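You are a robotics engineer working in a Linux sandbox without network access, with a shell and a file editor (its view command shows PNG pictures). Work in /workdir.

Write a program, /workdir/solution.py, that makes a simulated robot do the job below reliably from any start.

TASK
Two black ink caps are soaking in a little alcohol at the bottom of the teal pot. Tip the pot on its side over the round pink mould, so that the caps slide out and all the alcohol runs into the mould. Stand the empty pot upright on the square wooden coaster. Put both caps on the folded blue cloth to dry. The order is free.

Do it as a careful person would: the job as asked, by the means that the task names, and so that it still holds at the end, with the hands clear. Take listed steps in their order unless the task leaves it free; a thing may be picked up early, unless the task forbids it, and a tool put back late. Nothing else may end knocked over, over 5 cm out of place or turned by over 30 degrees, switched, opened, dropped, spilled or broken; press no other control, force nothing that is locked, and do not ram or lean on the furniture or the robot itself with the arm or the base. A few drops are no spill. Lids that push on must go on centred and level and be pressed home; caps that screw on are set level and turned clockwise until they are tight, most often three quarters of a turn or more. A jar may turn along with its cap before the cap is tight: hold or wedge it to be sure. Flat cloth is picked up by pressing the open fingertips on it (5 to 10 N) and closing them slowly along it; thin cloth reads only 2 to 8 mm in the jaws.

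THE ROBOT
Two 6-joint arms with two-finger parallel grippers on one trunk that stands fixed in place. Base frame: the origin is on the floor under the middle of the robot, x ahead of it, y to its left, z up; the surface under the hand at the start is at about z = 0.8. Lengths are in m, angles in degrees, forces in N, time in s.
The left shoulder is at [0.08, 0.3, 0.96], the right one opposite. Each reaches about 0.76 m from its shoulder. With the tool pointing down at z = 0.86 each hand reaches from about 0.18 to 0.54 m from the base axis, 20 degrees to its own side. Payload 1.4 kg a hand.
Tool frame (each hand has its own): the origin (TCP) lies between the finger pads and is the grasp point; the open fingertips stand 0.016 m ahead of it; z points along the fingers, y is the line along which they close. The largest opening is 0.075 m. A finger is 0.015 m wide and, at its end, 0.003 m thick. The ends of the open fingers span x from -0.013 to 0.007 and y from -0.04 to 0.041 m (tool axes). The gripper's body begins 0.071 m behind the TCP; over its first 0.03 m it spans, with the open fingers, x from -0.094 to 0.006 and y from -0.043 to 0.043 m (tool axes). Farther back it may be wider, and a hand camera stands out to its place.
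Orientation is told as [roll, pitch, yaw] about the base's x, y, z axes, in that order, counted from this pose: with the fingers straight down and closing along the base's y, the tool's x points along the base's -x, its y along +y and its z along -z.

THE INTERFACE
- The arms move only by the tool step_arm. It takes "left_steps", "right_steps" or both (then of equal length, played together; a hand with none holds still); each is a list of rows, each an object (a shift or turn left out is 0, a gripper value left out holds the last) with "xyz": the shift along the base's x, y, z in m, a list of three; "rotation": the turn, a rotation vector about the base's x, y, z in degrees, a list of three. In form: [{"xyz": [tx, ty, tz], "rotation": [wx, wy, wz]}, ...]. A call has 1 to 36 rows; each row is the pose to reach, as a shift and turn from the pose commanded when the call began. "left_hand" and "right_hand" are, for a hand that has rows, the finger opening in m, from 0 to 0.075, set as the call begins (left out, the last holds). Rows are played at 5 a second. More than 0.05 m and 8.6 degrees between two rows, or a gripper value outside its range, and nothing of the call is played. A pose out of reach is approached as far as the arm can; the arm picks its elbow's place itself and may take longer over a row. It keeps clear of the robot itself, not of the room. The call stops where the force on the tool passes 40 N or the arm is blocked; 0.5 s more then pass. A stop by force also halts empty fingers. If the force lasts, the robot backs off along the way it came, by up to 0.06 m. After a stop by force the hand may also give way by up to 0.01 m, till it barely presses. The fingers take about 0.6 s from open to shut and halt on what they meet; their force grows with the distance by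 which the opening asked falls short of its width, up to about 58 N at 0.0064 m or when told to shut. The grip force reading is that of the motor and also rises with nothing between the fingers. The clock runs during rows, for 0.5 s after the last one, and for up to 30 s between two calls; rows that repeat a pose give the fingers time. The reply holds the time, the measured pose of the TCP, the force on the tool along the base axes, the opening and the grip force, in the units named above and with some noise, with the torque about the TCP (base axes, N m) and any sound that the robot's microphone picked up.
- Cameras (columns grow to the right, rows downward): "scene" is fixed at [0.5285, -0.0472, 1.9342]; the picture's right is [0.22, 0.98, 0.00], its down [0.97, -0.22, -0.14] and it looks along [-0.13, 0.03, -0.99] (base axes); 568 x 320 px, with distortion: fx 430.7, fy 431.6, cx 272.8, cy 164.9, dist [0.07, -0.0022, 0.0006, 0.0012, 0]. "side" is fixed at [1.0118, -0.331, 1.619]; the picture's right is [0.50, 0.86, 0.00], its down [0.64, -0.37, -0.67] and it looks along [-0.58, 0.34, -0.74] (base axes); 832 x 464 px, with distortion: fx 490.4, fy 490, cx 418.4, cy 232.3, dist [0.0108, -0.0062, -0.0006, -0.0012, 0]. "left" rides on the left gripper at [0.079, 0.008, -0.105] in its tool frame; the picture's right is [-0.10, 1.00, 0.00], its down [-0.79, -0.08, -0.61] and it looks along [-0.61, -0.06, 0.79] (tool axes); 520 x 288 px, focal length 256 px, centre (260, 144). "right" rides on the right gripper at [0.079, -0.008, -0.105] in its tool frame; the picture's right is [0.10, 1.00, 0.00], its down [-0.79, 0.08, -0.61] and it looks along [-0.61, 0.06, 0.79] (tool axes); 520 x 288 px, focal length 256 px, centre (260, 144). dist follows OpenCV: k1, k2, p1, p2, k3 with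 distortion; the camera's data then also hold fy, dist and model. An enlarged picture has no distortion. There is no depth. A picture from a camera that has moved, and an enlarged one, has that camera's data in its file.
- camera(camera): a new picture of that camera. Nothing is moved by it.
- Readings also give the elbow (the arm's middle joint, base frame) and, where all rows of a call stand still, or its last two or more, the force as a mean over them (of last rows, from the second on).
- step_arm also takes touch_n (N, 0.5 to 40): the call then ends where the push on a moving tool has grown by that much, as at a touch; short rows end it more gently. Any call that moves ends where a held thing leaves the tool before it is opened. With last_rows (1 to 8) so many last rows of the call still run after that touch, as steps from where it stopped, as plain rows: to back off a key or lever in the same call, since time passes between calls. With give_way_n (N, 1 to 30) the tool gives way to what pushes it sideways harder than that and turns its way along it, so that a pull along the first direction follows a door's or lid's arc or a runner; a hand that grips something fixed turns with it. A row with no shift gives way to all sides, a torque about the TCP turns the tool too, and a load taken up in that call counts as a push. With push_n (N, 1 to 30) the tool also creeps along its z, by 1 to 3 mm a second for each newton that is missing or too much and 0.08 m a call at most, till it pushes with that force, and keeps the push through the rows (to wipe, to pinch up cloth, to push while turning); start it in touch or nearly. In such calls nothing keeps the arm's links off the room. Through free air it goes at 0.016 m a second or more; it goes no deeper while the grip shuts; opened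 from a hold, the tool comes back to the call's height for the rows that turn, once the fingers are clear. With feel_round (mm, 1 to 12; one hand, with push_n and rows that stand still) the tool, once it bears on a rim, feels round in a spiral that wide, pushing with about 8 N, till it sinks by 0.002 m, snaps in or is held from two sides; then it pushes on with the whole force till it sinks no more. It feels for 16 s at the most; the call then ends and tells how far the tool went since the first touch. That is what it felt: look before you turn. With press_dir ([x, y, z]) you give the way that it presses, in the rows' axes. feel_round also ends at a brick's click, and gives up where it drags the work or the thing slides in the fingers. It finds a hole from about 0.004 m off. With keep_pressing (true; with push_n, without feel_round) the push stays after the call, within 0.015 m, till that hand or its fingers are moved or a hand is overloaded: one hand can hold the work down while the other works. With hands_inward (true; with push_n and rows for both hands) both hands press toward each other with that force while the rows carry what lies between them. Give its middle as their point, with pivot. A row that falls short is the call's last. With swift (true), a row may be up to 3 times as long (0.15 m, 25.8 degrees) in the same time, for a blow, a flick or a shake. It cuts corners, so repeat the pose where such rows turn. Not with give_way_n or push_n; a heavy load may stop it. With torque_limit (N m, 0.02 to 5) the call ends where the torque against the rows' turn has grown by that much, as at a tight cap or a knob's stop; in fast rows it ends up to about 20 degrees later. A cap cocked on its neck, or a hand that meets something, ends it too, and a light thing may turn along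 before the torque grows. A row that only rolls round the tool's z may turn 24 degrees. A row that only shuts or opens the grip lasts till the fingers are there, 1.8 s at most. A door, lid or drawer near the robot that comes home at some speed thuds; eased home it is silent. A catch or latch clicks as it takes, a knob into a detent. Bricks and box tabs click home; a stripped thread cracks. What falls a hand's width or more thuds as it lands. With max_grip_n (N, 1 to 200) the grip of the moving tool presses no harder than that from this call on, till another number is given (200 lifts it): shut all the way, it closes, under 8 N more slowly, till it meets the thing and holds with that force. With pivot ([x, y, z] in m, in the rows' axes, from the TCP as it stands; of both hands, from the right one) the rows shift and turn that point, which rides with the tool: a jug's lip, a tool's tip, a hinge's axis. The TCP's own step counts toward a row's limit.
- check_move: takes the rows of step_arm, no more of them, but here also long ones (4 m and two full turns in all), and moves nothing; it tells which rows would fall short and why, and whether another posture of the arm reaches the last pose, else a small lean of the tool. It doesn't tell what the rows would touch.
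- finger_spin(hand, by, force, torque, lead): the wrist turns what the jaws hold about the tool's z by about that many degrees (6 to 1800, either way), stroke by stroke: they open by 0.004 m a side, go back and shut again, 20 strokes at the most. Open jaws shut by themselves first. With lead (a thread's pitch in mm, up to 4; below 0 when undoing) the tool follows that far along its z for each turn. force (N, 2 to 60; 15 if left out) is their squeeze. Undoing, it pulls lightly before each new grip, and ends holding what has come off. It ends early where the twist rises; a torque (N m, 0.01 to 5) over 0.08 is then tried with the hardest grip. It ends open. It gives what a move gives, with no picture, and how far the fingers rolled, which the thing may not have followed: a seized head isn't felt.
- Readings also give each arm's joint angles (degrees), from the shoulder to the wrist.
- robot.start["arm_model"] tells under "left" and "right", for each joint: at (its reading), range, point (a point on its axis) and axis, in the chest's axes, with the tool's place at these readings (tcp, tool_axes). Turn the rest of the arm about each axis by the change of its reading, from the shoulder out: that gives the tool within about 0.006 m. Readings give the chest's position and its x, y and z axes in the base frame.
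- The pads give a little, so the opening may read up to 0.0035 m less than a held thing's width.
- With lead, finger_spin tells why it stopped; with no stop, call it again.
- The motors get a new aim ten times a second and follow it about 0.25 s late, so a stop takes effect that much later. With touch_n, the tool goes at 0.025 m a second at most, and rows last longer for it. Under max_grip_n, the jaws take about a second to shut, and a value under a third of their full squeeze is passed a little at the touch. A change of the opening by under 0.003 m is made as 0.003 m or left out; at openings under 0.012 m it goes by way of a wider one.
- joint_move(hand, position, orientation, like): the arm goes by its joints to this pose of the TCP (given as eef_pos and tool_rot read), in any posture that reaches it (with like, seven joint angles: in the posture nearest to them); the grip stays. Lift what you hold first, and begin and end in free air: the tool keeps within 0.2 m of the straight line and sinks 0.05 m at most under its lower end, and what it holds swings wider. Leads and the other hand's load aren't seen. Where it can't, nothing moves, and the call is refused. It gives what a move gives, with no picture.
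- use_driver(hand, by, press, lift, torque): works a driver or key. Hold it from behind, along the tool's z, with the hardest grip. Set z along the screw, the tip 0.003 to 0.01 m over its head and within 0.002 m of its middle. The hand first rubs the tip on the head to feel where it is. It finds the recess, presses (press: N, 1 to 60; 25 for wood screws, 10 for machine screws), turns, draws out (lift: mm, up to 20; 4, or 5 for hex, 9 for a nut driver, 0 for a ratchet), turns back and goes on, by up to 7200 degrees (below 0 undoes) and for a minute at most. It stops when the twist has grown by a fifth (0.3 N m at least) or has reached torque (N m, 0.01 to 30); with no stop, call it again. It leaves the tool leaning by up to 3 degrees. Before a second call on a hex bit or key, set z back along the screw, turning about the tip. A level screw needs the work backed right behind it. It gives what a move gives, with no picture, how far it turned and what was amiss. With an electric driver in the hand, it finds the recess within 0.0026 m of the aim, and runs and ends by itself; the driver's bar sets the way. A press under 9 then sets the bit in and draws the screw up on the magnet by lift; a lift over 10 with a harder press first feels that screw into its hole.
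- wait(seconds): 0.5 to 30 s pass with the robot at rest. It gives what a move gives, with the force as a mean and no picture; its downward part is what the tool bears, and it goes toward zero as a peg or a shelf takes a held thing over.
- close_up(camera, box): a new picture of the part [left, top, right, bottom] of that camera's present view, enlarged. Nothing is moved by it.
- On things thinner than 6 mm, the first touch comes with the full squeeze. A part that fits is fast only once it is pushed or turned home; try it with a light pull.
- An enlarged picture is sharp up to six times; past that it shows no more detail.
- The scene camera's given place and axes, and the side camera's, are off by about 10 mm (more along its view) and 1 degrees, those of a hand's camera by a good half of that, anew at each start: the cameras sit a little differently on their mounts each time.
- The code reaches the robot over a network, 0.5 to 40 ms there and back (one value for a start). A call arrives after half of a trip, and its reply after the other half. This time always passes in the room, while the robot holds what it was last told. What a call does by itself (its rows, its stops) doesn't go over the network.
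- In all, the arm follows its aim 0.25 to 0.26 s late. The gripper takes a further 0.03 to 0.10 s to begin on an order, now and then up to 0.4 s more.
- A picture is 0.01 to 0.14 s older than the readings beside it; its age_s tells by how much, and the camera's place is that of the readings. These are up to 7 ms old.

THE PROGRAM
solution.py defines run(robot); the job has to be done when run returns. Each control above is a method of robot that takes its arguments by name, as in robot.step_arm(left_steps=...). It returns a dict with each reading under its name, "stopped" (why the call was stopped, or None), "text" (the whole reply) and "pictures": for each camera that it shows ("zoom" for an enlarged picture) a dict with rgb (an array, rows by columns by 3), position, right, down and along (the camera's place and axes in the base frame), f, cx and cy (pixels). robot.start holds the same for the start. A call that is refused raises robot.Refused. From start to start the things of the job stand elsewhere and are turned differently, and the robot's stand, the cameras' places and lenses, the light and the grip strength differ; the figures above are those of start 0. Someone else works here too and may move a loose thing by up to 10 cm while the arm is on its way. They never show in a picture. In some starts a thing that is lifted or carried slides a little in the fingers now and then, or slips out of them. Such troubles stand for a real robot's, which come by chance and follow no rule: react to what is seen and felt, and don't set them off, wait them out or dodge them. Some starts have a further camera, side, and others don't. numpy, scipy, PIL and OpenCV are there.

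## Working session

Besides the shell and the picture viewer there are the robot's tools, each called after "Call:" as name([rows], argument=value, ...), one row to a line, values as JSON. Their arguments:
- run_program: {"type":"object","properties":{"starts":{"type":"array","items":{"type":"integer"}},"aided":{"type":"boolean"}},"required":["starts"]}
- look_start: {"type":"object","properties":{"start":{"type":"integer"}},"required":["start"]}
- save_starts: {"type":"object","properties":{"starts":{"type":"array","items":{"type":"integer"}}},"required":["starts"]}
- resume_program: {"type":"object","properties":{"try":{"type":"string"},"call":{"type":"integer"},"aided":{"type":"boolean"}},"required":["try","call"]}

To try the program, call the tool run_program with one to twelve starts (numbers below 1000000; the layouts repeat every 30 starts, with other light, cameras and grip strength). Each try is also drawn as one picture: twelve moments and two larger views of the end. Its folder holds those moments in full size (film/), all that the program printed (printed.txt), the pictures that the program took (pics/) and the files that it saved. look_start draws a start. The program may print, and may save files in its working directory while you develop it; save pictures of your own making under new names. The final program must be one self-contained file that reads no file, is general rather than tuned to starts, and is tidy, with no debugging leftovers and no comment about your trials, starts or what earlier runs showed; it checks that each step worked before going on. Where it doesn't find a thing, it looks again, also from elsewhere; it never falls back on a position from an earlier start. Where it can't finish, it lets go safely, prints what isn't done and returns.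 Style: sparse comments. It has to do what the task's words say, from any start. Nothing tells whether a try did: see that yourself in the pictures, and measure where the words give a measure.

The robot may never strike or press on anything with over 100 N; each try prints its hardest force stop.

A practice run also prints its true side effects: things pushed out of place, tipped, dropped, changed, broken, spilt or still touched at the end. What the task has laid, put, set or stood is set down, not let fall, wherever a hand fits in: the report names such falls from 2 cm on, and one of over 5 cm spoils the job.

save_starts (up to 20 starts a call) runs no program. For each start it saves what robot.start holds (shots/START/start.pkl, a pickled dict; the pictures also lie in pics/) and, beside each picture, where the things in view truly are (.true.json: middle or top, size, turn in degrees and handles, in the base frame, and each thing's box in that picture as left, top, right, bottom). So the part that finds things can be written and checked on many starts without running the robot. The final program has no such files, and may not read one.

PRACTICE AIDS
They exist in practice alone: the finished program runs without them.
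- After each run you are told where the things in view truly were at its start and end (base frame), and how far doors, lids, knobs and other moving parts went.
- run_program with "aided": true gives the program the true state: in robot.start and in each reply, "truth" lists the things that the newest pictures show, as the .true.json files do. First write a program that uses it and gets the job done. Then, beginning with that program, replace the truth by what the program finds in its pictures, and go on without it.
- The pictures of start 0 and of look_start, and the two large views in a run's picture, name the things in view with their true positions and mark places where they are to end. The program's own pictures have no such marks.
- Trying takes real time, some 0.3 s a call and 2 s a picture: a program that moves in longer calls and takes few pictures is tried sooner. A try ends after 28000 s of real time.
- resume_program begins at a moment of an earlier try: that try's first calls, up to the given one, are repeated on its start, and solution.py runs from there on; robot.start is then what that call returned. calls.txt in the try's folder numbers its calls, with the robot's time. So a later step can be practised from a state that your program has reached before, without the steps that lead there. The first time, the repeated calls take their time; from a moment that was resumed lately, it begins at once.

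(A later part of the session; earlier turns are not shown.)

View /workdir/pics/m0.png

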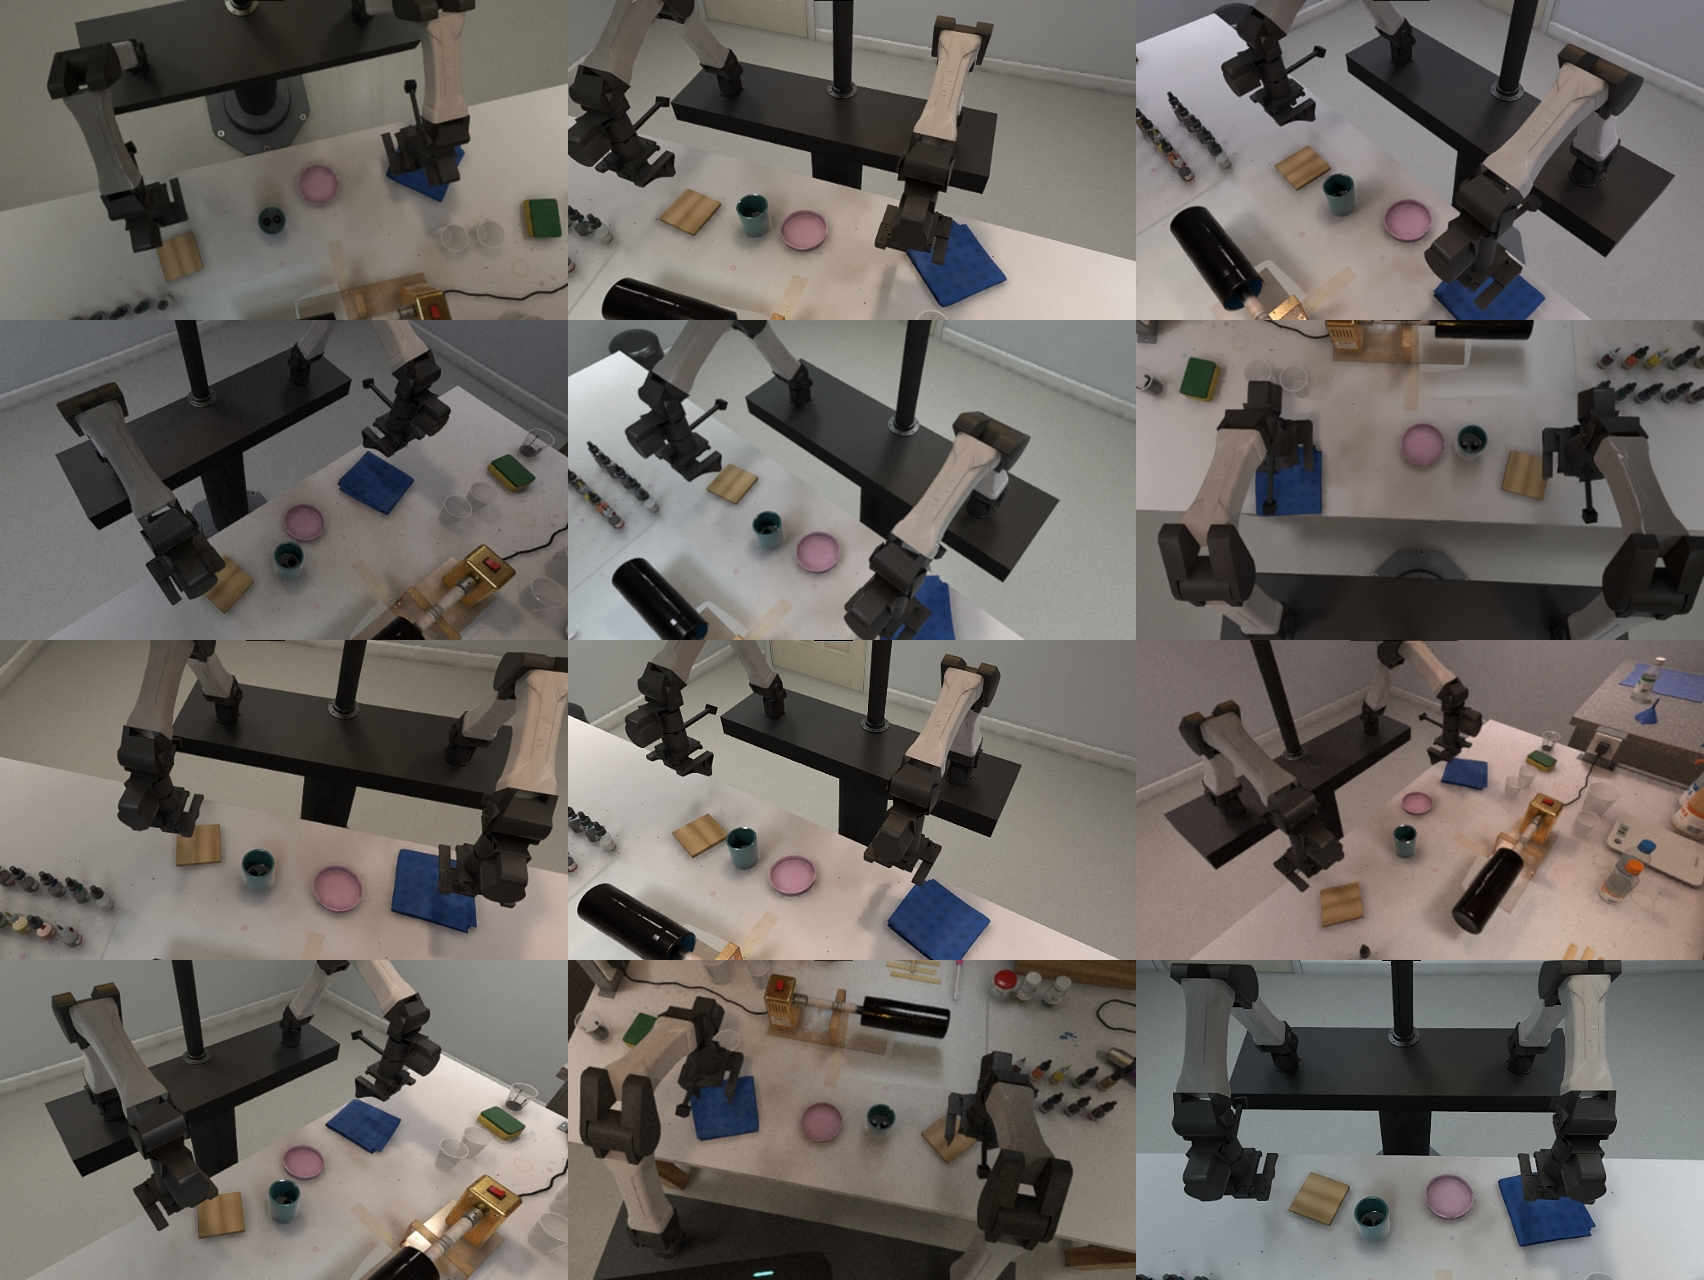

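```bash
cd /workdir; cat > solution.py <<'E'
import numpy as np
def proj(c,p):
    d=np.array(p)-c['position']; z=d@c['along']
    return c['cx']+c['f']*(d@c['right'])/z, c['cy']+c['f']*(d@c['down'])/z
def run(robot):
    s=robot.start
    T={t['name']:t for t in s['truth']} if isinstance(s['truth'],list) else s['truth']
    print(s['truth'])
    for cam in ['scene','side']:
        c=s['pictures'][cam]
        for p,r in [(T['tool pot']['centre'],30),(T['coaster mould']['centre'],32),([0.42,-0.3,0.98],80)]:
            u,v=proj(c,p)
            try:
                o=robot.close_up(camera=cam,box=[int(u-r*1.5),int(v-r),int(u+r*1.5),int(v+r)])
                z=o['pictures']['zoom']
                print({k:(v if k!='rgb' else v.shape) for k,v in z.items()}, o['text'])
            except robot.Refused as e: print(e)
    o=robot.step_arm(right_steps=[{'xyz':[0,0,0.04]},{'xyz':[0,0,0.08]}])
    print(o['text'], o['pictures'].keys(), o.keys())
    o=robot.check_move(right_steps=[{'xyz':[0.2,0.1,0.04]},{'xyz':[0,0,0.08],'rotation':[0,-80,0]}])
    print(o['text'], o.keys())
    o=robot.camera(camera='right')
    print(o['text'], o.keys())
    o=robot.close_up(camera='right',box=[130,50,390,200])
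    z=o['pictures']['zoom']
    print({k:(v if k!='rgb' else v.shape) for k,v in z.items()}, o['text'])
E
```

```text
(no output)
```

Call:
run_program(starts=[0], aided=true)

```text
start 0: the program ran to its end; ended at 1 s after 10 calls; force stops 0; side effects: none; picture: runs/003_start0/film.png
truly, at the start (base frame, m): tool pot middle [0.53, -0.05, 0.837], turned -90.0 degrees; coaster mould middle [0.466, 0.088, 0.807], turned -92.0 degrees; wooden coaster middle [0.565, -0.3, 0.806], turned 6.0 degrees; ink bottle cap middle [0.53, -0.063, 0.821], turned -90.0 degrees; folded cleaning cloth middle [0.468, 0.376, 0.81], turned -128.0 degrees; ink bottle cap middle [0.53, -0.037, 0.821], turned -90.0 degrees; ink bottle cap middle [0.665, -0.346, 0.873], turned -86.0 degrees; white ink bottle middle [0.665, -0.346, 0.843], turned -86.0 degrees; mixing cup middle [0.665, 0.37, 0.833], turned -94.0 degrees; ink bottle cap middle [0.661, -0.401, 0.873], turned -71.0 degrees; teal ink bottle middle [0.661, -0.401, 0.843], turned -71.0 degrees; ink bottle cap middle [0.661, -0.458, 0.873], turned -70.0 degrees; blue ink bottle middle [0.661, -0.458, 0.843], turned -70.0 degrees; mixing cup middle [0.675, 0.455, 0.833], turned -108.0 degrees; ink bottle cap middle [0.663, -0.519, 0.873], turned -89.0 degrees; purple ink bottle middle [0.663, -0.519, 0.843], turned -89.0 degrees
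truly, at the end (base frame, m): tool pot middle [0.53, -0.05, 0.837], turned -90.0 degrees; coaster mould middle [0.466, 0.088, 0.807], turned -92.0 degrees; wooden coaster middle [0.565, -0.3, 0.806], turned 6.0 degrees; ink bottle cap middle [0.53, -0.063, 0.821], turned -90.0 degrees; folded cleaning cloth middle [0.468, 0.376, 0.81], turned -128.0 degrees; ink bottle cap middle [0.53, -0.037, 0.821], turned -90.0 degrees; mixing cup middle [0.665, 0.37, 0.833], turned -94.0 degrees; ink bottle cap middle [0.665, -0.346, 0.873], turned -86.0 degrees; ink bottle cap middle [0.661, -0.401, 0.873], turned -71.0 degrees; white ink bottle middle [0.665, -0.346, 0.843], turned -86.0 degrees; teal ink bottle middle [0.661, -0.401, 0.843], turned -71.0 degrees; mixing cup middle [0.675, 0.455, 0.833], turned -108.0 degrees; ink bottle cap middle [0.661, -0.458, 0.873], turned -70.0 degrees; blue ink bottle middle [0.661, -0.458, 0.843], turned -70.0 degrees; ink bottle cap middle [0.663, -0.519, 0.873], turned -89.0 degrees; purple ink bottle middle [0.663, -0.519, 0.843], turned -89.0 degrees
2, 3)} 7.67 times; it has an f, cx and cy of its own
{'position': array([ 1.0118, -0.331 ,  1.619 ]), 'right': array([0.5037, 0.8639, 0.    ]), 'down': array([ 0.6389, -0.3726, -0.673 ]), 'along': array([-0.5814,  0.339 , -0.7396]), 'f': 3530.5, 'cx': 130.7, 'cy': 95.4, 'age_s': 0.056, 'rgb': (461, 832, 3)} 7.20 times; it has an f, cx and cy of its own
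{'position': array([ 1.0118, -0.331 ,  1.619 ]), 'right': array([0.5037, 0.8639, 0.    ]), 'down': array([ 0.6389, -0.3726, -0.673 ]), 'along': array([-0.5814,  0.339 , -0.7396]), 'f': 1411.8, 'cx': 878.5, 'cy': 162.1, 'age_s': 0.066, 'rgb': (461, 832, 3)} 2.88 times; it has an f, cx and cy of its own
time_s: 1.1
left_eef_pos: [0.398, 0.3031, 0.8851]
left_tool_rot: [0.4, -0.2, 0.0]
left_wrist_force: [-0.8, -0.5, 0.2]
left_moment: [0.0, 0.02, 0.0]
left_gripper_width: 0.0751
left_gripper_force: 0.0
left_joint angles: [-0.3, 26.8, 0.0, 93.2, 59.9, 90.4, -0.3]
left_elbow: [0.1989, 0.301, 1.1961]
right_eef_pos: [0.3948, -0.2994, 0.9579]
right_tool_rot: [-0.5, 0.8, 0.6]
right_wrist_force: [-0.9, 0.0, -1.7]
right_moment: [0.02, -0.07, 0.03]
right_gripper_width: 0.0751
right_gripper_force: 0.0
right_joint angles: [0.4, 24.6, 0.0, 79.7, 76.5, 90.5, -0.2]
right_elbow: [0.19, -0.2989, 1.2]
right joints allow a turn about the tool's z of: [120.0, -120.0]
chest position: [0.0, -0.0001, 0.9597]
chest axes: [[1.0, 0.0, 0.0], [0.0, 1.0, 0.0], [0.0, 0.0, 1.0]] dict_keys([]) dict_keys(['stopped', 'text', 'time_s', 'left_eef_pos', 'left_tool_rot', 'left_wrist_force', 'left_moment', 'left_gripper_width', 'left_gripper_force', 'left_joint angles', 'left_elbow', 'right_eef_pos', 'right_tool_rot', 'right_wrist_force', 'right_moment', 'right_gripper_width', 'right_gripper_force', 'right_joint angles', 'right_elbow', "right joints allow a turn about the tool's z of", 'chest position', 'chest axes', 'truth', 'pictures'])
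right hand would fall short: row 1, 2 (row 1: joint 4 at its end (1 is at the shoulder); short by 0.164 m and 0.0 degrees; another posture of the arm reaches the last pose) dict_keys(['stopped', 'text', 'right hand would fall short', 'truth', 'pictures'])
taken dict_keys(['stopped', 'text', 'taken', 'truth', 'pictures'])
{'position': array([ 0.317 , -0.3075,  1.064 ]), 'right': array([-0.1077,  0.9942, -0.0057]), 'down': array([0.7947, 0.0895, 0.6004]), 'along': array([ 0.5974,  0.0601, -0.7997]), 'f': 491.7, 'cx': 260.0, 'cy': 180.5, 'age_s': 0.03, 'rgb': (288, 520, 3)} 1.92 times; it has an f, cx and cy of its own
```

```bash
cd /workdir; ls -R runs/003_start0; cat runs/003_start0/calls.txt | cut -c1-200; python3 - <<'E'
from PIL import Image
import glob
fs=sorted(glob.glob('/workdir/runs/003_start0/pics/*zoom*.png'))
print(fs)
W=Image.new('RGB',(568*3,320*2))
for i,f in enumerate(fs[:6]):
    W.paste(Image.open(f).convert('RGB').resize((568,320)),((i%3)*568,(i//3)*320))
W.save('/workdir/pics/a.png')
E
```

```text
runs/003_start0:
calls.txt
film
film.png
pics
printed.txt
solution.py

runs/003_start0/film:
00_0s.png
01_0s.png
02_0s.png
03_0s.png
04_0s.png
05_0s.png
06_1s.png
07_1s.png
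08_1s.png
09_1s.png
10_1s.png
11_1s.png

runs/003_start0/pics:
000_left.json
000_left.png
000_right.json
000_right.png
000_scene.json
000_scene.png
000_side.json
000_side.png
001_zoom.json
001_zoom.png
002_zoom.json
002_zoom.png
003_zoom.json
003_zoom.png
004_zoom.json
004_zoom.png
005_zoom.json
005_zoom.png
006_zoom.json
006_zoom.png
009_right.json
009_right.png
010_zoom.json
010_zoom.png
1 0.1 s close_up
2 0.1 s close_up
3 0.1 s close_up
4 0.1 s close_up
5 0.1 s close_up
6 0.1 s close_up
7 1.1 s step_arm
8 1.1 s check_move
9 1.1 s camera
10 1.1 s close_up
['/workdir/runs/003_start0/pics/001_zoom.png', '/workdir/runs/003_start0/pics/002_zoom.png', '/workdir/runs/003_start0/pics/003_zoom.png', '/workdir/runs/003_start0/pics/004_zoom.png', '/workdir/runs/003_start0/pics/005_zoom.png', '/workdir/runs/003_start0/pics/006_zoom.png', '/workdir/runs/003_start0/pics/010_zoom.png']
```

View /workdir/pics/a.png

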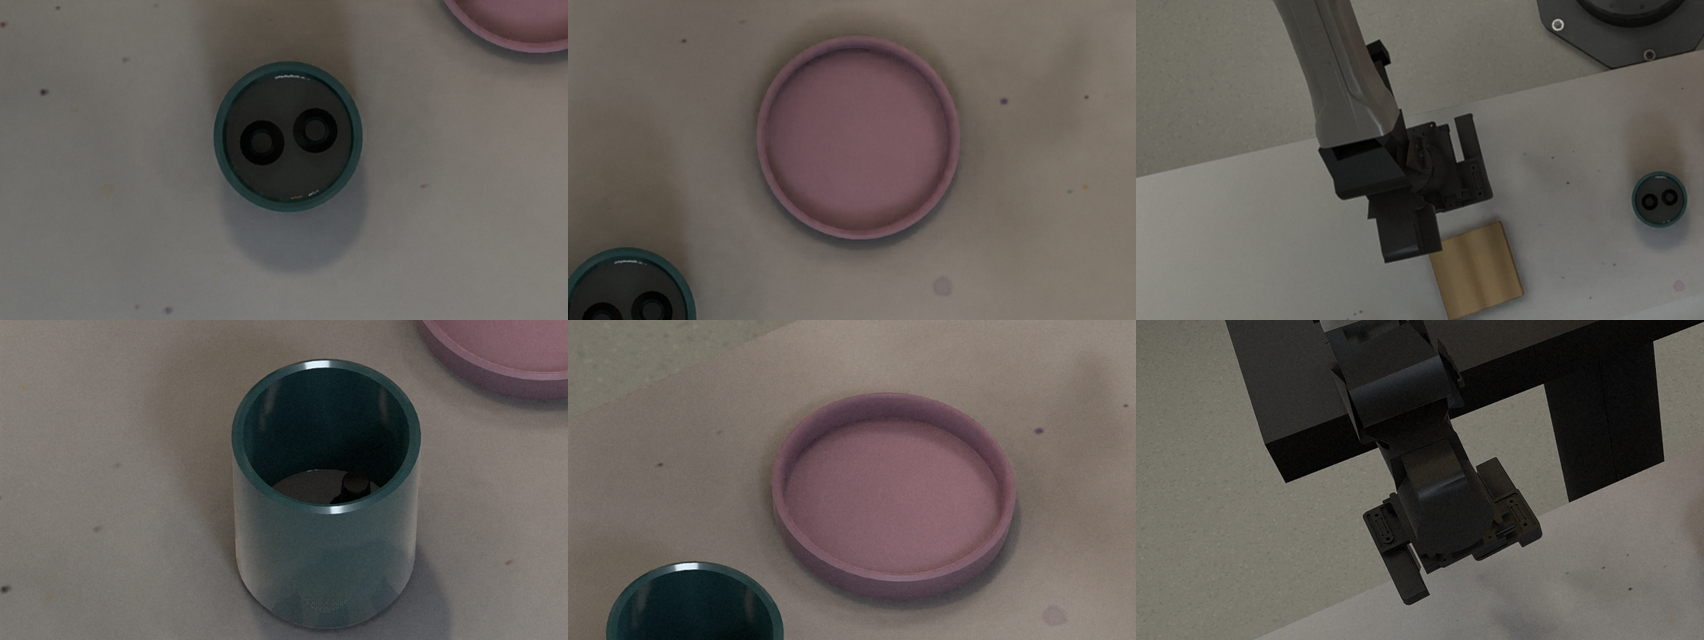

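```bash
cd /workdir; cat > solution.py <<'E'
import numpy as np, pickle
from scipy.spatial.transform import Rotation as Ro
R0=np.diag([-1.,1,-1])
def proj(c,p):
    d=np.array(p)-c['position']; z=d@c['along']
    return c['cx']+c['f']*(d@c['right'])/z, c['cy']+c['f']*(d@c['down'])/z
def run(robot):
    s=robot.start
    out=[]
    for pos,rot in [([0.55,-0.15,1.05],[0,-90,0]),([0.55,-0.15,1.05],[90,-90,0])]:
        pass
    cur=s
    P=np.array(s['right_eef_pos']); R=Ro.from_euler('xyz',s['right_tool_rot'],degrees=True).as_matrix()@R0
    def go(p,Rn,hand=None):
        nonlocal P,R
        rv=Ro.from_matrix(Rn@R.T).as_rotvec(degrees=True); d=np.array(p)-P
        n=int(max(np.linalg.norm(d)/0.03,np.linalg.norm(rv)/6))+1
        kw={} if hand is None else {'right_hand':hand}
        o=robot.step_arm(right_steps=[{'xyz':list(d*(i+1)/n),'rotation':list(rv*(i+1)/n)} for i in range(n)]+[{'xyz':list(d),'rotation':list(rv)}]*2,**kw)
        P,R=np.array(p),Rn
        print(o['stopped'],o['right_eef_pos'],o['right_tool_rot'],o['right_joint angles'],o['right_wrist_force'])
        return o
    H=Ro.from_euler('y',-90,degrees=True).as_matrix()@R0
    go([0.45,-0.25,1.0],Ro.from_euler('y',-30,degrees=True).as_matrix()@R0)
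    for roll,h in [(0,0.075),(90,0.075),(90,0.02),(-90,0.075),(0,0.02)]:
        o=go([0.62,-0.15,1.05],H@Ro.from_euler('z',roll,degrees=True).as_matrix(),h)
        c=s['pictures']['scene']
        u,v=proj(c,[0.52,-0.15,1.05]); r=75
        z=robot.close_up(camera='scene',box=[int(u-r*1.5),int(v-r),int(u+r*1.5),int(v+r)])['pictures']['zoom']
        h=robot.camera(camera='right')['pictures']['right']
        out.append((o,z,h))
    pickle.dump(out,open('grip.pkl','wb'))
E
```

```text
(no output)
```

Call:
run_program(starts=[0])

```text
start 0: the program ran to its end; ended at 22 s after 16 calls; force stops 0; side effects: none; picture: runs/004_start0/film.png
truly, at the start (base frame, m): tool pot middle [0.53, -0.05, 0.837], turned -90.0 degrees; coaster mould middle [0.466, 0.088, 0.807], turned -92.0 degrees; wooden coaster middle [0.565, -0.3, 0.806], turned 6.0 degrees; ink bottle cap middle [0.53, -0.063, 0.821], turned -90.0 degrees; folded cleaning cloth middle [0.468, 0.376, 0.81], turned -128.0 degrees; ink bottle cap middle [0.53, -0.037, 0.821], turned -90.0 degrees; ink bottle cap middle [0.665, -0.346, 0.873], turned -86.0 degrees; white ink bottle middle [0.665, -0.346, 0.843], turned -86.0 degrees; mixing cup middle [0.665, 0.37, 0.833], turned -94.0 degrees; ink bottle cap middle [0.661, -0.401, 0.873], turned -71.0 degrees; teal ink bottle middle [0.661, -0.401, 0.843], turned -71.0 degrees; ink bottle cap middle [0.661, -0.458, 0.873], turned -70.0 degrees; blue ink bottle middle [0.661, -0.458, 0.843], turned -70.0 degrees; mixing cup middle [0.675, 0.455, 0.833], turned -108.0 degrees; ink bottle cap middle [0.663, -0.519, 0.873], turned -89.0 degrees; purple ink bottle middle [0.663, -0.519, 0.843], turned -89.0 degrees
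truly, at the end (base frame, m): tool pot middle [0.53, -0.05, 0.837], turned -90.0 degrees; coaster mould middle [0.466, 0.088, 0.807], turned -92.0 degrees; wooden coaster middle [0.565, -0.3, 0.806], turned 6.0 degrees; ink bottle cap middle [0.53, -0.063, 0.821], turned -90.0 degrees; folded cleaning cloth middle [0.468, 0.376, 0.81], turned -128.0 degrees; ink bottle cap middle [0.53, -0.037, 0.821], turned -90.0 degrees; black tumbler middle [0.8, -0.065, 0.895], turned 90.0 degrees; turner arm middle [0.8, 0.045, 0.896], turned 90.0 degrees; ink bottle cap middle [0.665, -0.346, 0.873], turned -86.0 degrees; mixing cup middle [0.665, 0.37, 0.833], turned -94.0 degrees; white ink bottle middle [0.665, -0.346, 0.843], turned -86.0 degrees; ink bottle cap middle [0.661, -0.401, 0.873], turned -71.0 degrees; parchment sheet middle [0.815, -0.111, 0.801], its own corners [[0.652, 0.072, 0.8], [0.674, -0.312, 0.805], [0.979, -0.294, 0.805], [0.956, 0.09, 0.8]], 100% lying open; mixing cup middle [0.675, 0.455, 0.833], turned -108.0 degrees; teal ink bottle middle [0.661, -0.401, 0.843], turned -71.0 degrees; ink bottle cap middle [0.661, -0.458, 0.873], turned -70.0 degrees
None [0.4475, -0.2513, 0.9927] [-0.1, -28.6, 0.1] [8.1, 9.3, 0.0, 93.4, 48.9, 93.9, 7.0] [1.2, -0.6, -1.1]
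None [0.6168, -0.1503, 1.0457] [3.6, -89.3, -3.7] [21.0, 22.0, 0.0, 108.1, -39.3, 111.1, 0.3] [-4.5, -1.6, 0.7]
None [0.6196, -0.1484, 1.0559] [90.5, -0.2, -90.1] [15.4, 24.3, 0.0, 115.1, -49.9, 105.5, 89.6] [0.1, 0.5, 2.6]
None [0.6197, -0.1489, 1.0557] [90.5, -0.2, -90.2] [15.3, 24.3, 0.0, 115.1, -49.9, 105.5, 89.6] [0.1, 0.9, 2.0]
None [0.6206, -0.1517, 1.0576] [-90.4, -0.7, 90.0] [26.0, 29.6, 0.0, 106.0, -46.1, 116.0, -89.6] [1.4, -0.6, 2.6]
None [0.6206, -0.1486, 1.0445] [-32.9, -89.3, 32.8] [21.0, 23.0, 0.0, 107.2, -39.6, 111.1, -0.1] [7.5, 3.6, -0.6]
```

```bash
cd /workdir; ls runs/004_start0; cat > gv.py <<'E'
import pickle,numpy as np,cv2,glob
from scipy.spatial.transform import Rotation as Ro
R0=np.diag([-1.,1,-1])
f=glob.glob('runs/004_start0/**/grip.pkl',recursive=True)+glob.glob('grip.pkl')
out=pickle.load(open(f[0],'rb'))
def proj(c,p):
    d=np.array(p)-c['position']; z=d@c['along']
    return c['cx']+c['f']*(d@c['right'])/z, c['cy']+c['f']*(d@c['down'])/z
ims=[]
for k in [0,1,3,4]:
    o,z,h=out[k]
    P=np.array(o['right_eef_pos']); R=Ro.from_euler('xyz',o['right_tool_rot'],degrees=True).as_matrix()@R0
    im=(255*(z['rgb']/255.)**0.5).astype(np.uint8)
    S=1.5
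    im=cv2.resize(im,None,fx=S,fy=S,interpolation=cv2.INTER_CUBIC)
    ax=1 if k in(0,4) else 0
    for a in np.arange(-0.12,0.121,0.02):
        for b in np.arange(-0.24,0.03,0.02):
            q=np.zeros(3); q[ax]=a; q[2]=b
            u,v=proj(z,P+R@q)
            cv2.circle(im,(int(u*S),int(v*S)),2 if abs(a)>1e-6 and abs(b)>1e-6 else 3,(255,255,0) if a<-1e-6 else (255,0,0),-1)
    ims.append(im)
W=np.vstack([np.hstack(ims[:2]),np.hstack(ims[2:])])
cv2.imwrite('pics/a.png',W[...,::-1])
E
python3 gv.py
```

```text
calls.txt
film
film.png
grip.pkl
pics
printed.txt
solution.py
```

View /workdir/pics/a.png

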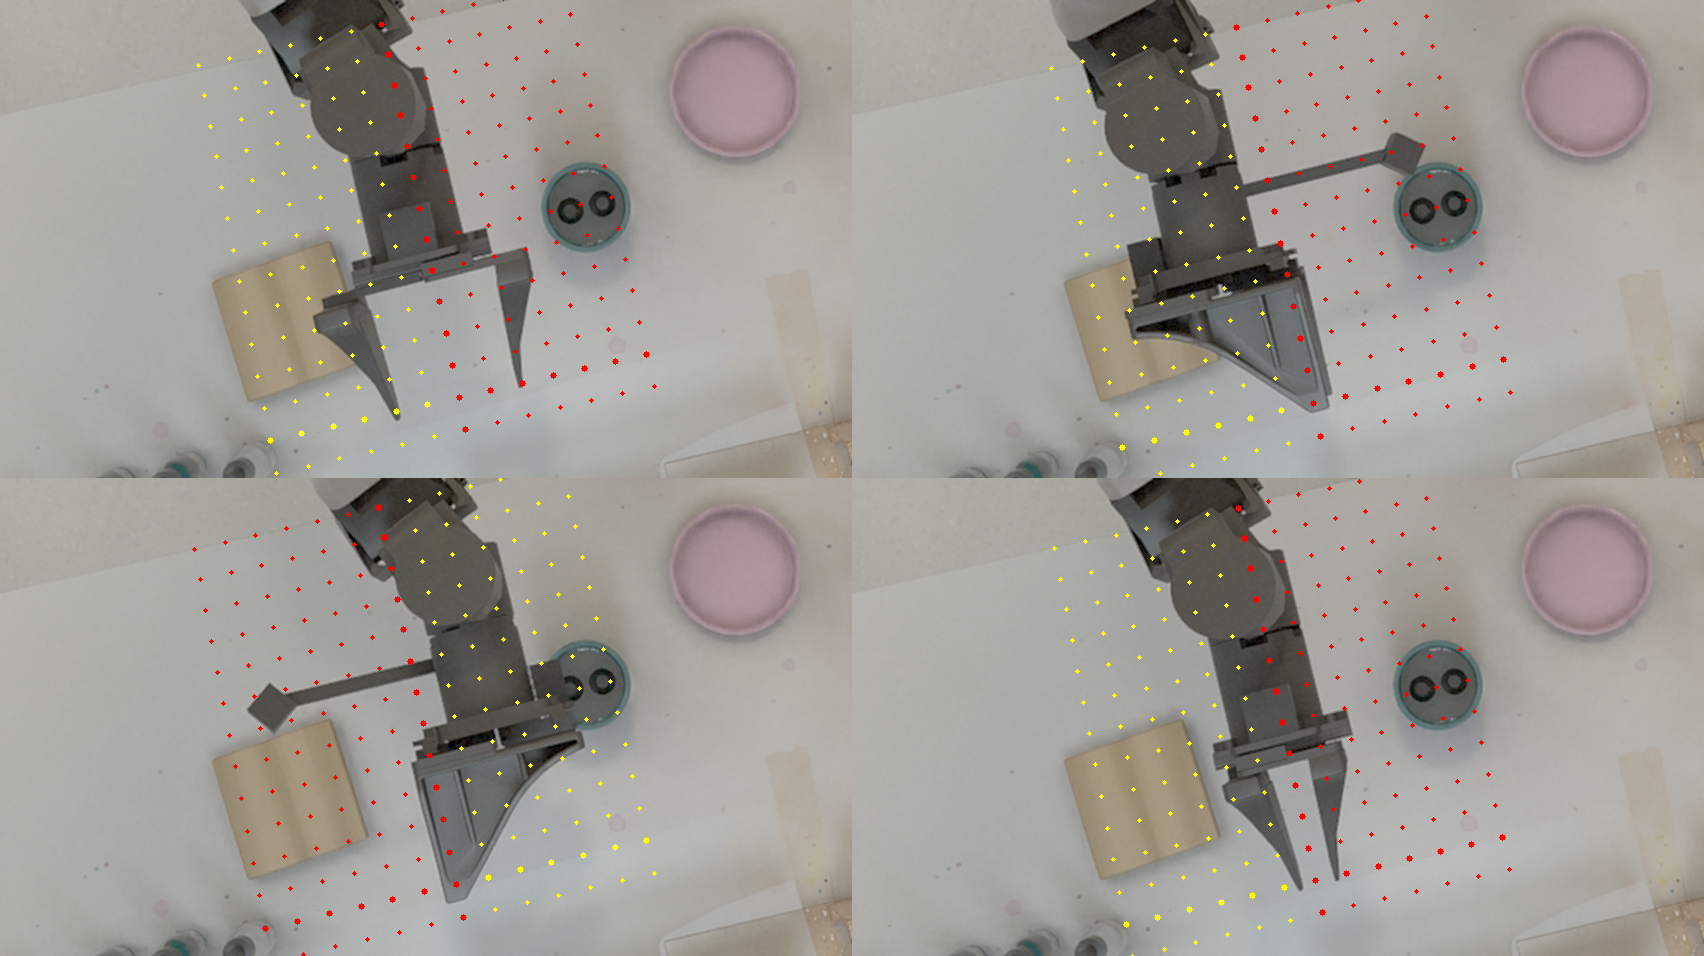

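```bash
cd /workdir; cat > kin.py <<'E'
import numpy as np
from scipy.spatial.transform import Rotation as Ro
R0=np.diag([-1.,1,-1])
L1,L2,OFF,L3=0.264,0.2522,13.8,0.074
WT=np.array([-0.044,0,-0.1663])
LO=np.array([-148,-88,14,-88,-88,-118.]); HI=np.array([173,118,175,88,88,118.])
def ik(P,R,side=-1):
    W=P+R@WT-np.array([0.06,0.3*side,0.96])
    q1=np.arctan2(W[...,1],W[...,0]); r=np.hypot(W[...,0],W[...,1])-0.02
    er=np.stack([np.cos(q1),np.sin(q1),0*q1],-1); et=np.stack([-np.sin(q1),np.cos(q1),0*q1],-1)
    z=R[...,:,2]
    zr=(z*er).sum(-1); zt=(z*et).sum(-1)
    q5=np.arcsin(np.clip(zt,-1,1)); pitch=np.arctan2(zr,z[...,2])%(2*np.pi)
    a=r-L3*np.sin(pitch); b=W[...,2]-L3*np.cos(pitch)
    d=np.hypot(a,b); c=(d*d-L1*L1-L2*L2)/(2*L1*L2)
    e=np.arccos(np.clip(c,-1,1))
    q2=np.arctan2(a,b)-np.arctan2(L2*np.sin(e),L1+L2*np.cos(e))
    q3=e+np.radians(OFF)-np.maximum(c-1,0)*5
    q4=pitch-q2-q3
    x0=er*np.cos(pitch)[...,None]+np.array([0,0,-1.])*np.sin(pitch)[...,None]
    y0=np.cross(z,x0)
    x=R[...,:,0]
    q6=np.arctan2((x*y0).sum(-1),(x*x0).sum(-1))
    return np.degrees(np.stack([q1,q2,q3,q4,q5,q6],-1))
def margin(q): return np.minimum(q-LO,HI-q).min(-1)
def hull(w):
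    h=w/2; pts=[]
    for s in(-1,1):
        pts+=[(0.007,s*(h+.003),.016),(-.008,s*(h+.003),.016),(0.007,s*(h+.022),-.058),(-.094,s*(h+.022),-.058),(-.094,s*.043,-.1),(0.006,s*.043,-.1),(0.006,s*(h+.022),-.07),(-.094,s*(h+.022),-.07)]
    for a in np.arange(8)*np.pi/4:
        pts+=[(-.044+.035*np.cos(a),.035*np.sin(a),-.13),(-.044+.05*np.cos(a),.05*np.sin(a),-.19)]
    for s in (-1,1):
        pts+=[(.079+.017,-.008+s*.012,-.107),(.079,-.008+s*.012,-.125),(.079,-.008+s*.012,-.09)]
    return np.array(pts)
if __name__=='__main__':
    for p,rot,q in [([0.4475, -0.2513, 0.9927],[-0.1, -28.6, 0.1],[8.1, 9.3, 0.0, 93.4, 48.9, 93.9, 7.0]),([0.6196, -0.1484, 1.0559],[90.5, -0.2, -90.1],[15.4, 24.3, 0.0, 115.1, -49.9, 105.5, 89.6]),([0.6206, -0.1517, 1.0576],[-90.4, -0.7, 90.0],[26.0, 29.6, 0.0, 106.0, -46.1, 116.0, -89.6])]:
        print(ik(np.array(p),Ro.from_euler('xyz',rot,degrees=True).as_matrix()@R0).round(1),q)
E
python3 kin.py
cat > srch.py <<'E'
from kin import *
def Rz(a): return Ro.from_euler('z',np.atleast_1d(a)[:,None],degrees=True).as_matrix()
def Ry(a): return Ro.from_euler('y',np.atleast_1d(a)[:,None],degrees=True).as_matrix()
G,F=np.meshgrid(np.arange(-180,180,5.),np.arange(-180,180,5.),indexing='ij'); G=G.ravel();F=F.ravel()
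H=hull(0.068)
for mould in [(0.556,0.093),(0.42,0.144),(0.367,0.068),(0.46,0.006)]:
  print('mould',mould)
  for al in [30,45,55,65,-30,-45]:
    Rg=Ry(-al)[0]@R0; tg=np.array([0,0,0.045])
    s=f'al {al}: '
    for th in [60,90,110,120,135,150]:
        Rp=Rz(G)@Ry(th)[0]@Rz(F)
        Rd=Rz(G)@Ry(th)[0]
        zl=0.828+max(0,0.075*np.cos(np.radians(th)))
        lip=np.array([*mould,zl])-0.015*Rz(G)[:,:,0]
        O=lip-Rd@np.array([0.034,0,0.075])
        P=O+Rp@tg; R=Rp@Rg
        q=ik(P,R); m=margin(q)
        cl=(P[:,2,None]+R[:,2,:]@H.T).min(1)-0.8
        sc=np.minimum(m,(cl-0.015)*1000)
        i=sc.argmax()
        s+=f'| {th}: {sc[i]:.0f} g{G[i]:.0f} f{F[i]:.0f} '
    print(s)
E
python3 srch.py
```

```text
[ 8.   9.3 93.5 48.8 -3.9  7. ] [8.1, 9.3, 0.0, 93.4, 48.9, 93.9, 7.0]
[ 15.3  24.3 115.1 -49.9 -15.4  89.7] [15.4, 24.3, 0.0, 115.1, -49.9, 105.5, 89.6]
[ 26.   29.6 106.  -46.1 -26.  -89.5] [26.0, 29.6, 0.0, 106.0, -46.1, 116.0, -89.6]
mould (0.556, 0.093)
al 30: | 60: 28 g-180 f-115 | 90: -9 g-180 f-90 | 110: -27 g-75 f0 | 120: -48 g150 f10 | 135: -82 g-160 f0 | 150: -120 g-180 f0 
al 45: | 60: 28 g-80 f50 | 90: 4 g-80 f20 | 110: -10 g-80 f5 | 120: -18 g155 f0 | 135: -44 g-75 f-10 | 150: -84 g-180 f0 
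al 55: | 60: 29 g-65 f45 | 90: 15 g-70 f25 | 110: -1 g155 f-10 | 120: -7 g155 f-5 | 135: -24 g-75 f0 | 150: -54 g-95 f0 
al 65: | 60: 29 g-45 f40 | 90: 15 g-70 f25 | 110: 11 g145 f-20 | 120: 2 g-75 f10 | 135: -10 g-80 f0 | 150: -33 g-75 f0 
al -30: | 60: 28 g-75 f-135 | 90: 18 g-160 f-155 | 110: -6 g-160 f-110 | 120: -25 g-155 f-110 | 135: -53 g-155 f-115 | 150: -75 g-140 f-120 
al -45: | 60: 28 g150 f135 | 90: 19 g-180 f160 | 110: 13 g-180 f-180 | 120: -8 g-160 f-180 | 135: -38 g-180 f-180 | 150: -64 g-180 f-180 
mould (0.42, 0.144)
al 30: | 60: 31 g160 f-30 | 90: -5 g-65 f0 | 110: -27 g-65 f0 | 120: -44 g-60 f-10 | 135: -82 g-160 f0 | 150: -120 g-180 f0 
al 45: | 60: 33 g-50 f30 | 90: 16 g160 f-5 | 110: -5 g-65 f0 | 120: -18 g160 f0 | 135: -42 g150 f-10 | 150: -84 g-180 f0 
al 55: | 60: 34 g-45 f30 | 90: 21 g155 f-10 | 110: 11 g-60 f0 | 120: -3 g-65 f0 | 135: -24 g-65 f0 | 150: -54 g-180 f0 
al 65: | 60: 36 g-35 f25 | 90: 20 g-50 f15 | 110: 20 g-50 f10 | 120: 14 g-60 f0 | 135: -10 g-65 f0 | 150: -33 g160 f0 
al -30: | 60: 33 g-85 f-150 | 90: 18 g-175 f-155 | 110: -6 g-165 f-110 | 120: -25 g-160 f-110 | 135: -53 g-155 f-115 | 150: -75 g-140 f-120 
al -45: | 60: 34 g-60 f-150 | 90: 31 g-175 f-180 | 110: 13 g-180 f-180 | 120: -8 g-160 f-180 | 135: -38 g-180 f-180 | 150: -64 g-180 f-180 
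mould (0.367, 0.068)
al 30: | 60: 37 g-45 f20 | 90: -5 g-70 f0 | 110: -27 g-70 f0 | 120: -41 g155 f-5 | 135: -82 g-160 f0 | 150: -120 g-180 f0 
al 45: | 60: 37 g-40 f20 | 90: 22 g-55 f0 | 110: -5 g-70 f0 | 120: -18 g-70 f0 | 135: -46 g-75 f-15 | 150: -84 g-180 f0 
al 55: | 60: 38 g-35 f20 | 90: 28 g-50 f0 | 110: 11 g-60 f0 | 120: -3 g-70 f0 | 135: -24 g-70 f0 | 150: -54 g-180 f0 
al 65: | 60: 39 g-15 f15 | 90: 26 g-45 f5 | 110: 27 g155 f0 | 120: 14 g-60 f0 | 135: -10 g-70 f0 | 150: -33 g160 f0 
al -30: | 60: 48 g-150 f-180 | 90: 18 g-180 f-155 | 110: -6 g-145 f-110 | 120: -25 g-140 f-110 | 135: -53 g-170 f-115 | 150: -75 g-160 f-120 
al -45: | 60: 38 g160 f165 | 90: 31 g-180 f-180 | 110: 13 g-180 f-180 | 120: -8 g-160 f-180 | 135: -38 g-180 f-180 | 150: -64 g-180 f-180 
mould (0.46, 0.006)
al 30: | 60: 36 g135 f-20 | 90: -5 g-80 f0 | 110: -27 g-80 f0 | 120: -44 g-75 f-10 | 135: -82 g-160 f0 | 150: -120 g-180 f0 
al 45: | 60: 37 g130 f-20 | 90: 22 g-65 f0 | 110: -5 g-80 f0 | 120: -18 g-80 f0 | 135: -45 g-80 f-10 | 150: -84 g-180 f0 
al 55: | 60: 38 g-50 f20 | 90: 26 g-60 f5 | 110: 11 g-75 f0 | 120: -3 g-80 f0 | 135: -24 g-80 f0 | 150: -54 g-100 f0 
al 65: | 60: 38 g-45 f20 | 90: 26 g-60 f5 | 110: 25 g140 f0 | 120: 14 g-75 f0 | 135: -10 g-85 f0 | 150: -33 g-80 f0 
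al -30: | 60: 43 g-175 f175 | 90: 18 g-180 f-155 | 110: -6 g-170 f-110 | 120: -25 g-165 f-110 | 135: -53 g-180 f-115 | 150: -75 g-160 f-120 
al -45: | 60: 38 g-85 f-160 | 90: 31 g-180 f-180 | 110: 13 g-180 f-180 | 120: -8 g-160 f-180 | 135: -38 g-180 f-180 | 150: -64 g-180 f-180 
```

```bash
cd /workdir; cat > base.py <<'E'
import numpy as np, pickle, cv2
from scipy.spatial.transform import Rotation as Ro
R0=np.diag([-1.,1,-1])
def rot(ax,a): return Ro.from_euler(ax,a,degrees=True).as_matrix()
def proj(c,p):
    d=np.array(p)-c['position']; z=d@c['along']
    return c['cx']+c['f']*(d@c['right'])/z, c['cy']+c['f']*(d@c['down'])/z
class B:
    def __init__(s,robot):
        s.r=robot; s.o=robot.start; s.log=[]
    def pose(s,h):
        return np.array(s.o[h+'_eef_pos']), Ro.from_euler('xyz',s.o[h+'_tool_rot'],degrees=True).as_matrix()@R0
    def path(s,h,poses,hold=2,step=0.03,ang=6,**kw):
        P,R=s.pose(h); rows=[]; p0,r0=P,R
        for p,r in poses:
            rv=Ro.from_matrix(r@r0.T).as_rotvec(degrees=True); d=np.array(p)-p0
            n=int(max(np.linalg.norm(d)/step,np.linalg.norm(rv)/ang))+1
            for i in range(n):
                t=(i+1)/n
                rows.append((p0+d*t,Ro.from_rotvec(rv*t,degrees=True).as_matrix()@r0))
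            p0,r0=np.array(p),r
        rows+=[rows[-1]]*hold
        while rows:
            ch,rows=rows[:36],rows[36:]
            s.o=s.r.step_arm(**{h+'_steps':[{'xyz':list(p-P),'rotation':list(Ro.from_matrix(r@R.T).as_rotvec(degrees=True))} for p,r in ch]},**kw)
            P,R=ch[-1]
            if s.o['stopped']: print('STOP',s.o['stopped']); break
        P,R=s.pose(h)
        print(h,'err',((P-p0)*1000).round(1),Ro.from_matrix(R@r0.T).as_rotvec(degrees=True).round(1),'F',s.o[h+'_wrist_force'],'w',s.o[h+'_gripper_width'],s.o[h+'_joint angles'])
    def go(s,h,p,r,n=1,**kw):
        for i in range(n): s.path(h,[(p,r)],**kw)
    def snap(s,cam,tag=''):
        o=s.r.camera(camera=cam)
        s.log.append(dict(cam=cam,tag=tag,pic=o['pictures'][cam],truth=o.get('truth'),o={k:v for k,v in s.o.items() if k not in('pictures','truth')}))
        return o
    def save(s): pickle.dump(s.log,open('log.pkl','wb'))
def thing(truth,n): return [t for t in truth if t['name']==n]
E
cat base.py > solution.py; cat >> solution.py <<'E'
def run(robot):
    b=B(robot); T=robot.start['truth']
    pot=np.array(thing(T,'tool pot')[0]['centre']); pot[2]=0.8
    m=np.array(thing(T,'coaster mould')[0]['centre']); m[2]=0.8
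    az=np.degrees(np.arctan2(pot[1]+0.3,pot[0]-0.06))
    P,R=b.pose('right'); b.go('right',P+[0,0,0.06],R)
    P,R=b.pose('left'); b.go('left',P+[0,0,0.06],R)
    b.snap('right','up'); b.snap('left','up')
    e=rot('z',az)[:,0]
    b.go('right',pot-0.06*e+[0,0,0.16],rot('z',az)@rot('y',-15)@R0,2); b.snap('right','top')
    Rg=rot('z',az)@rot('y',-55)@R0
    for d,z in [(0.10,0.12),(0.09,0.07),(0.06,0.06)]:
        b.go('right',pot-d*e+[0,0,z],Rg,2); b.snap('right','pre')
    az=np.degrees(np.arctan2(m[1]-0.3,m[0]-0.06)); e=rot('z',az)[:,0]
    for d,z,t,y in [(0.03,0.14,10,0),(0.0,0.08,25,0),(0,0.06,25,50),(0,0.06,25,-50)]:
        b.go('left',m-d*e+[0,0,z],rot('z',az)@rot('y',-t)@R0@rot('z',y),2); b.snap('left','mould')
    b.save()
E
```

```text
(no output)
```

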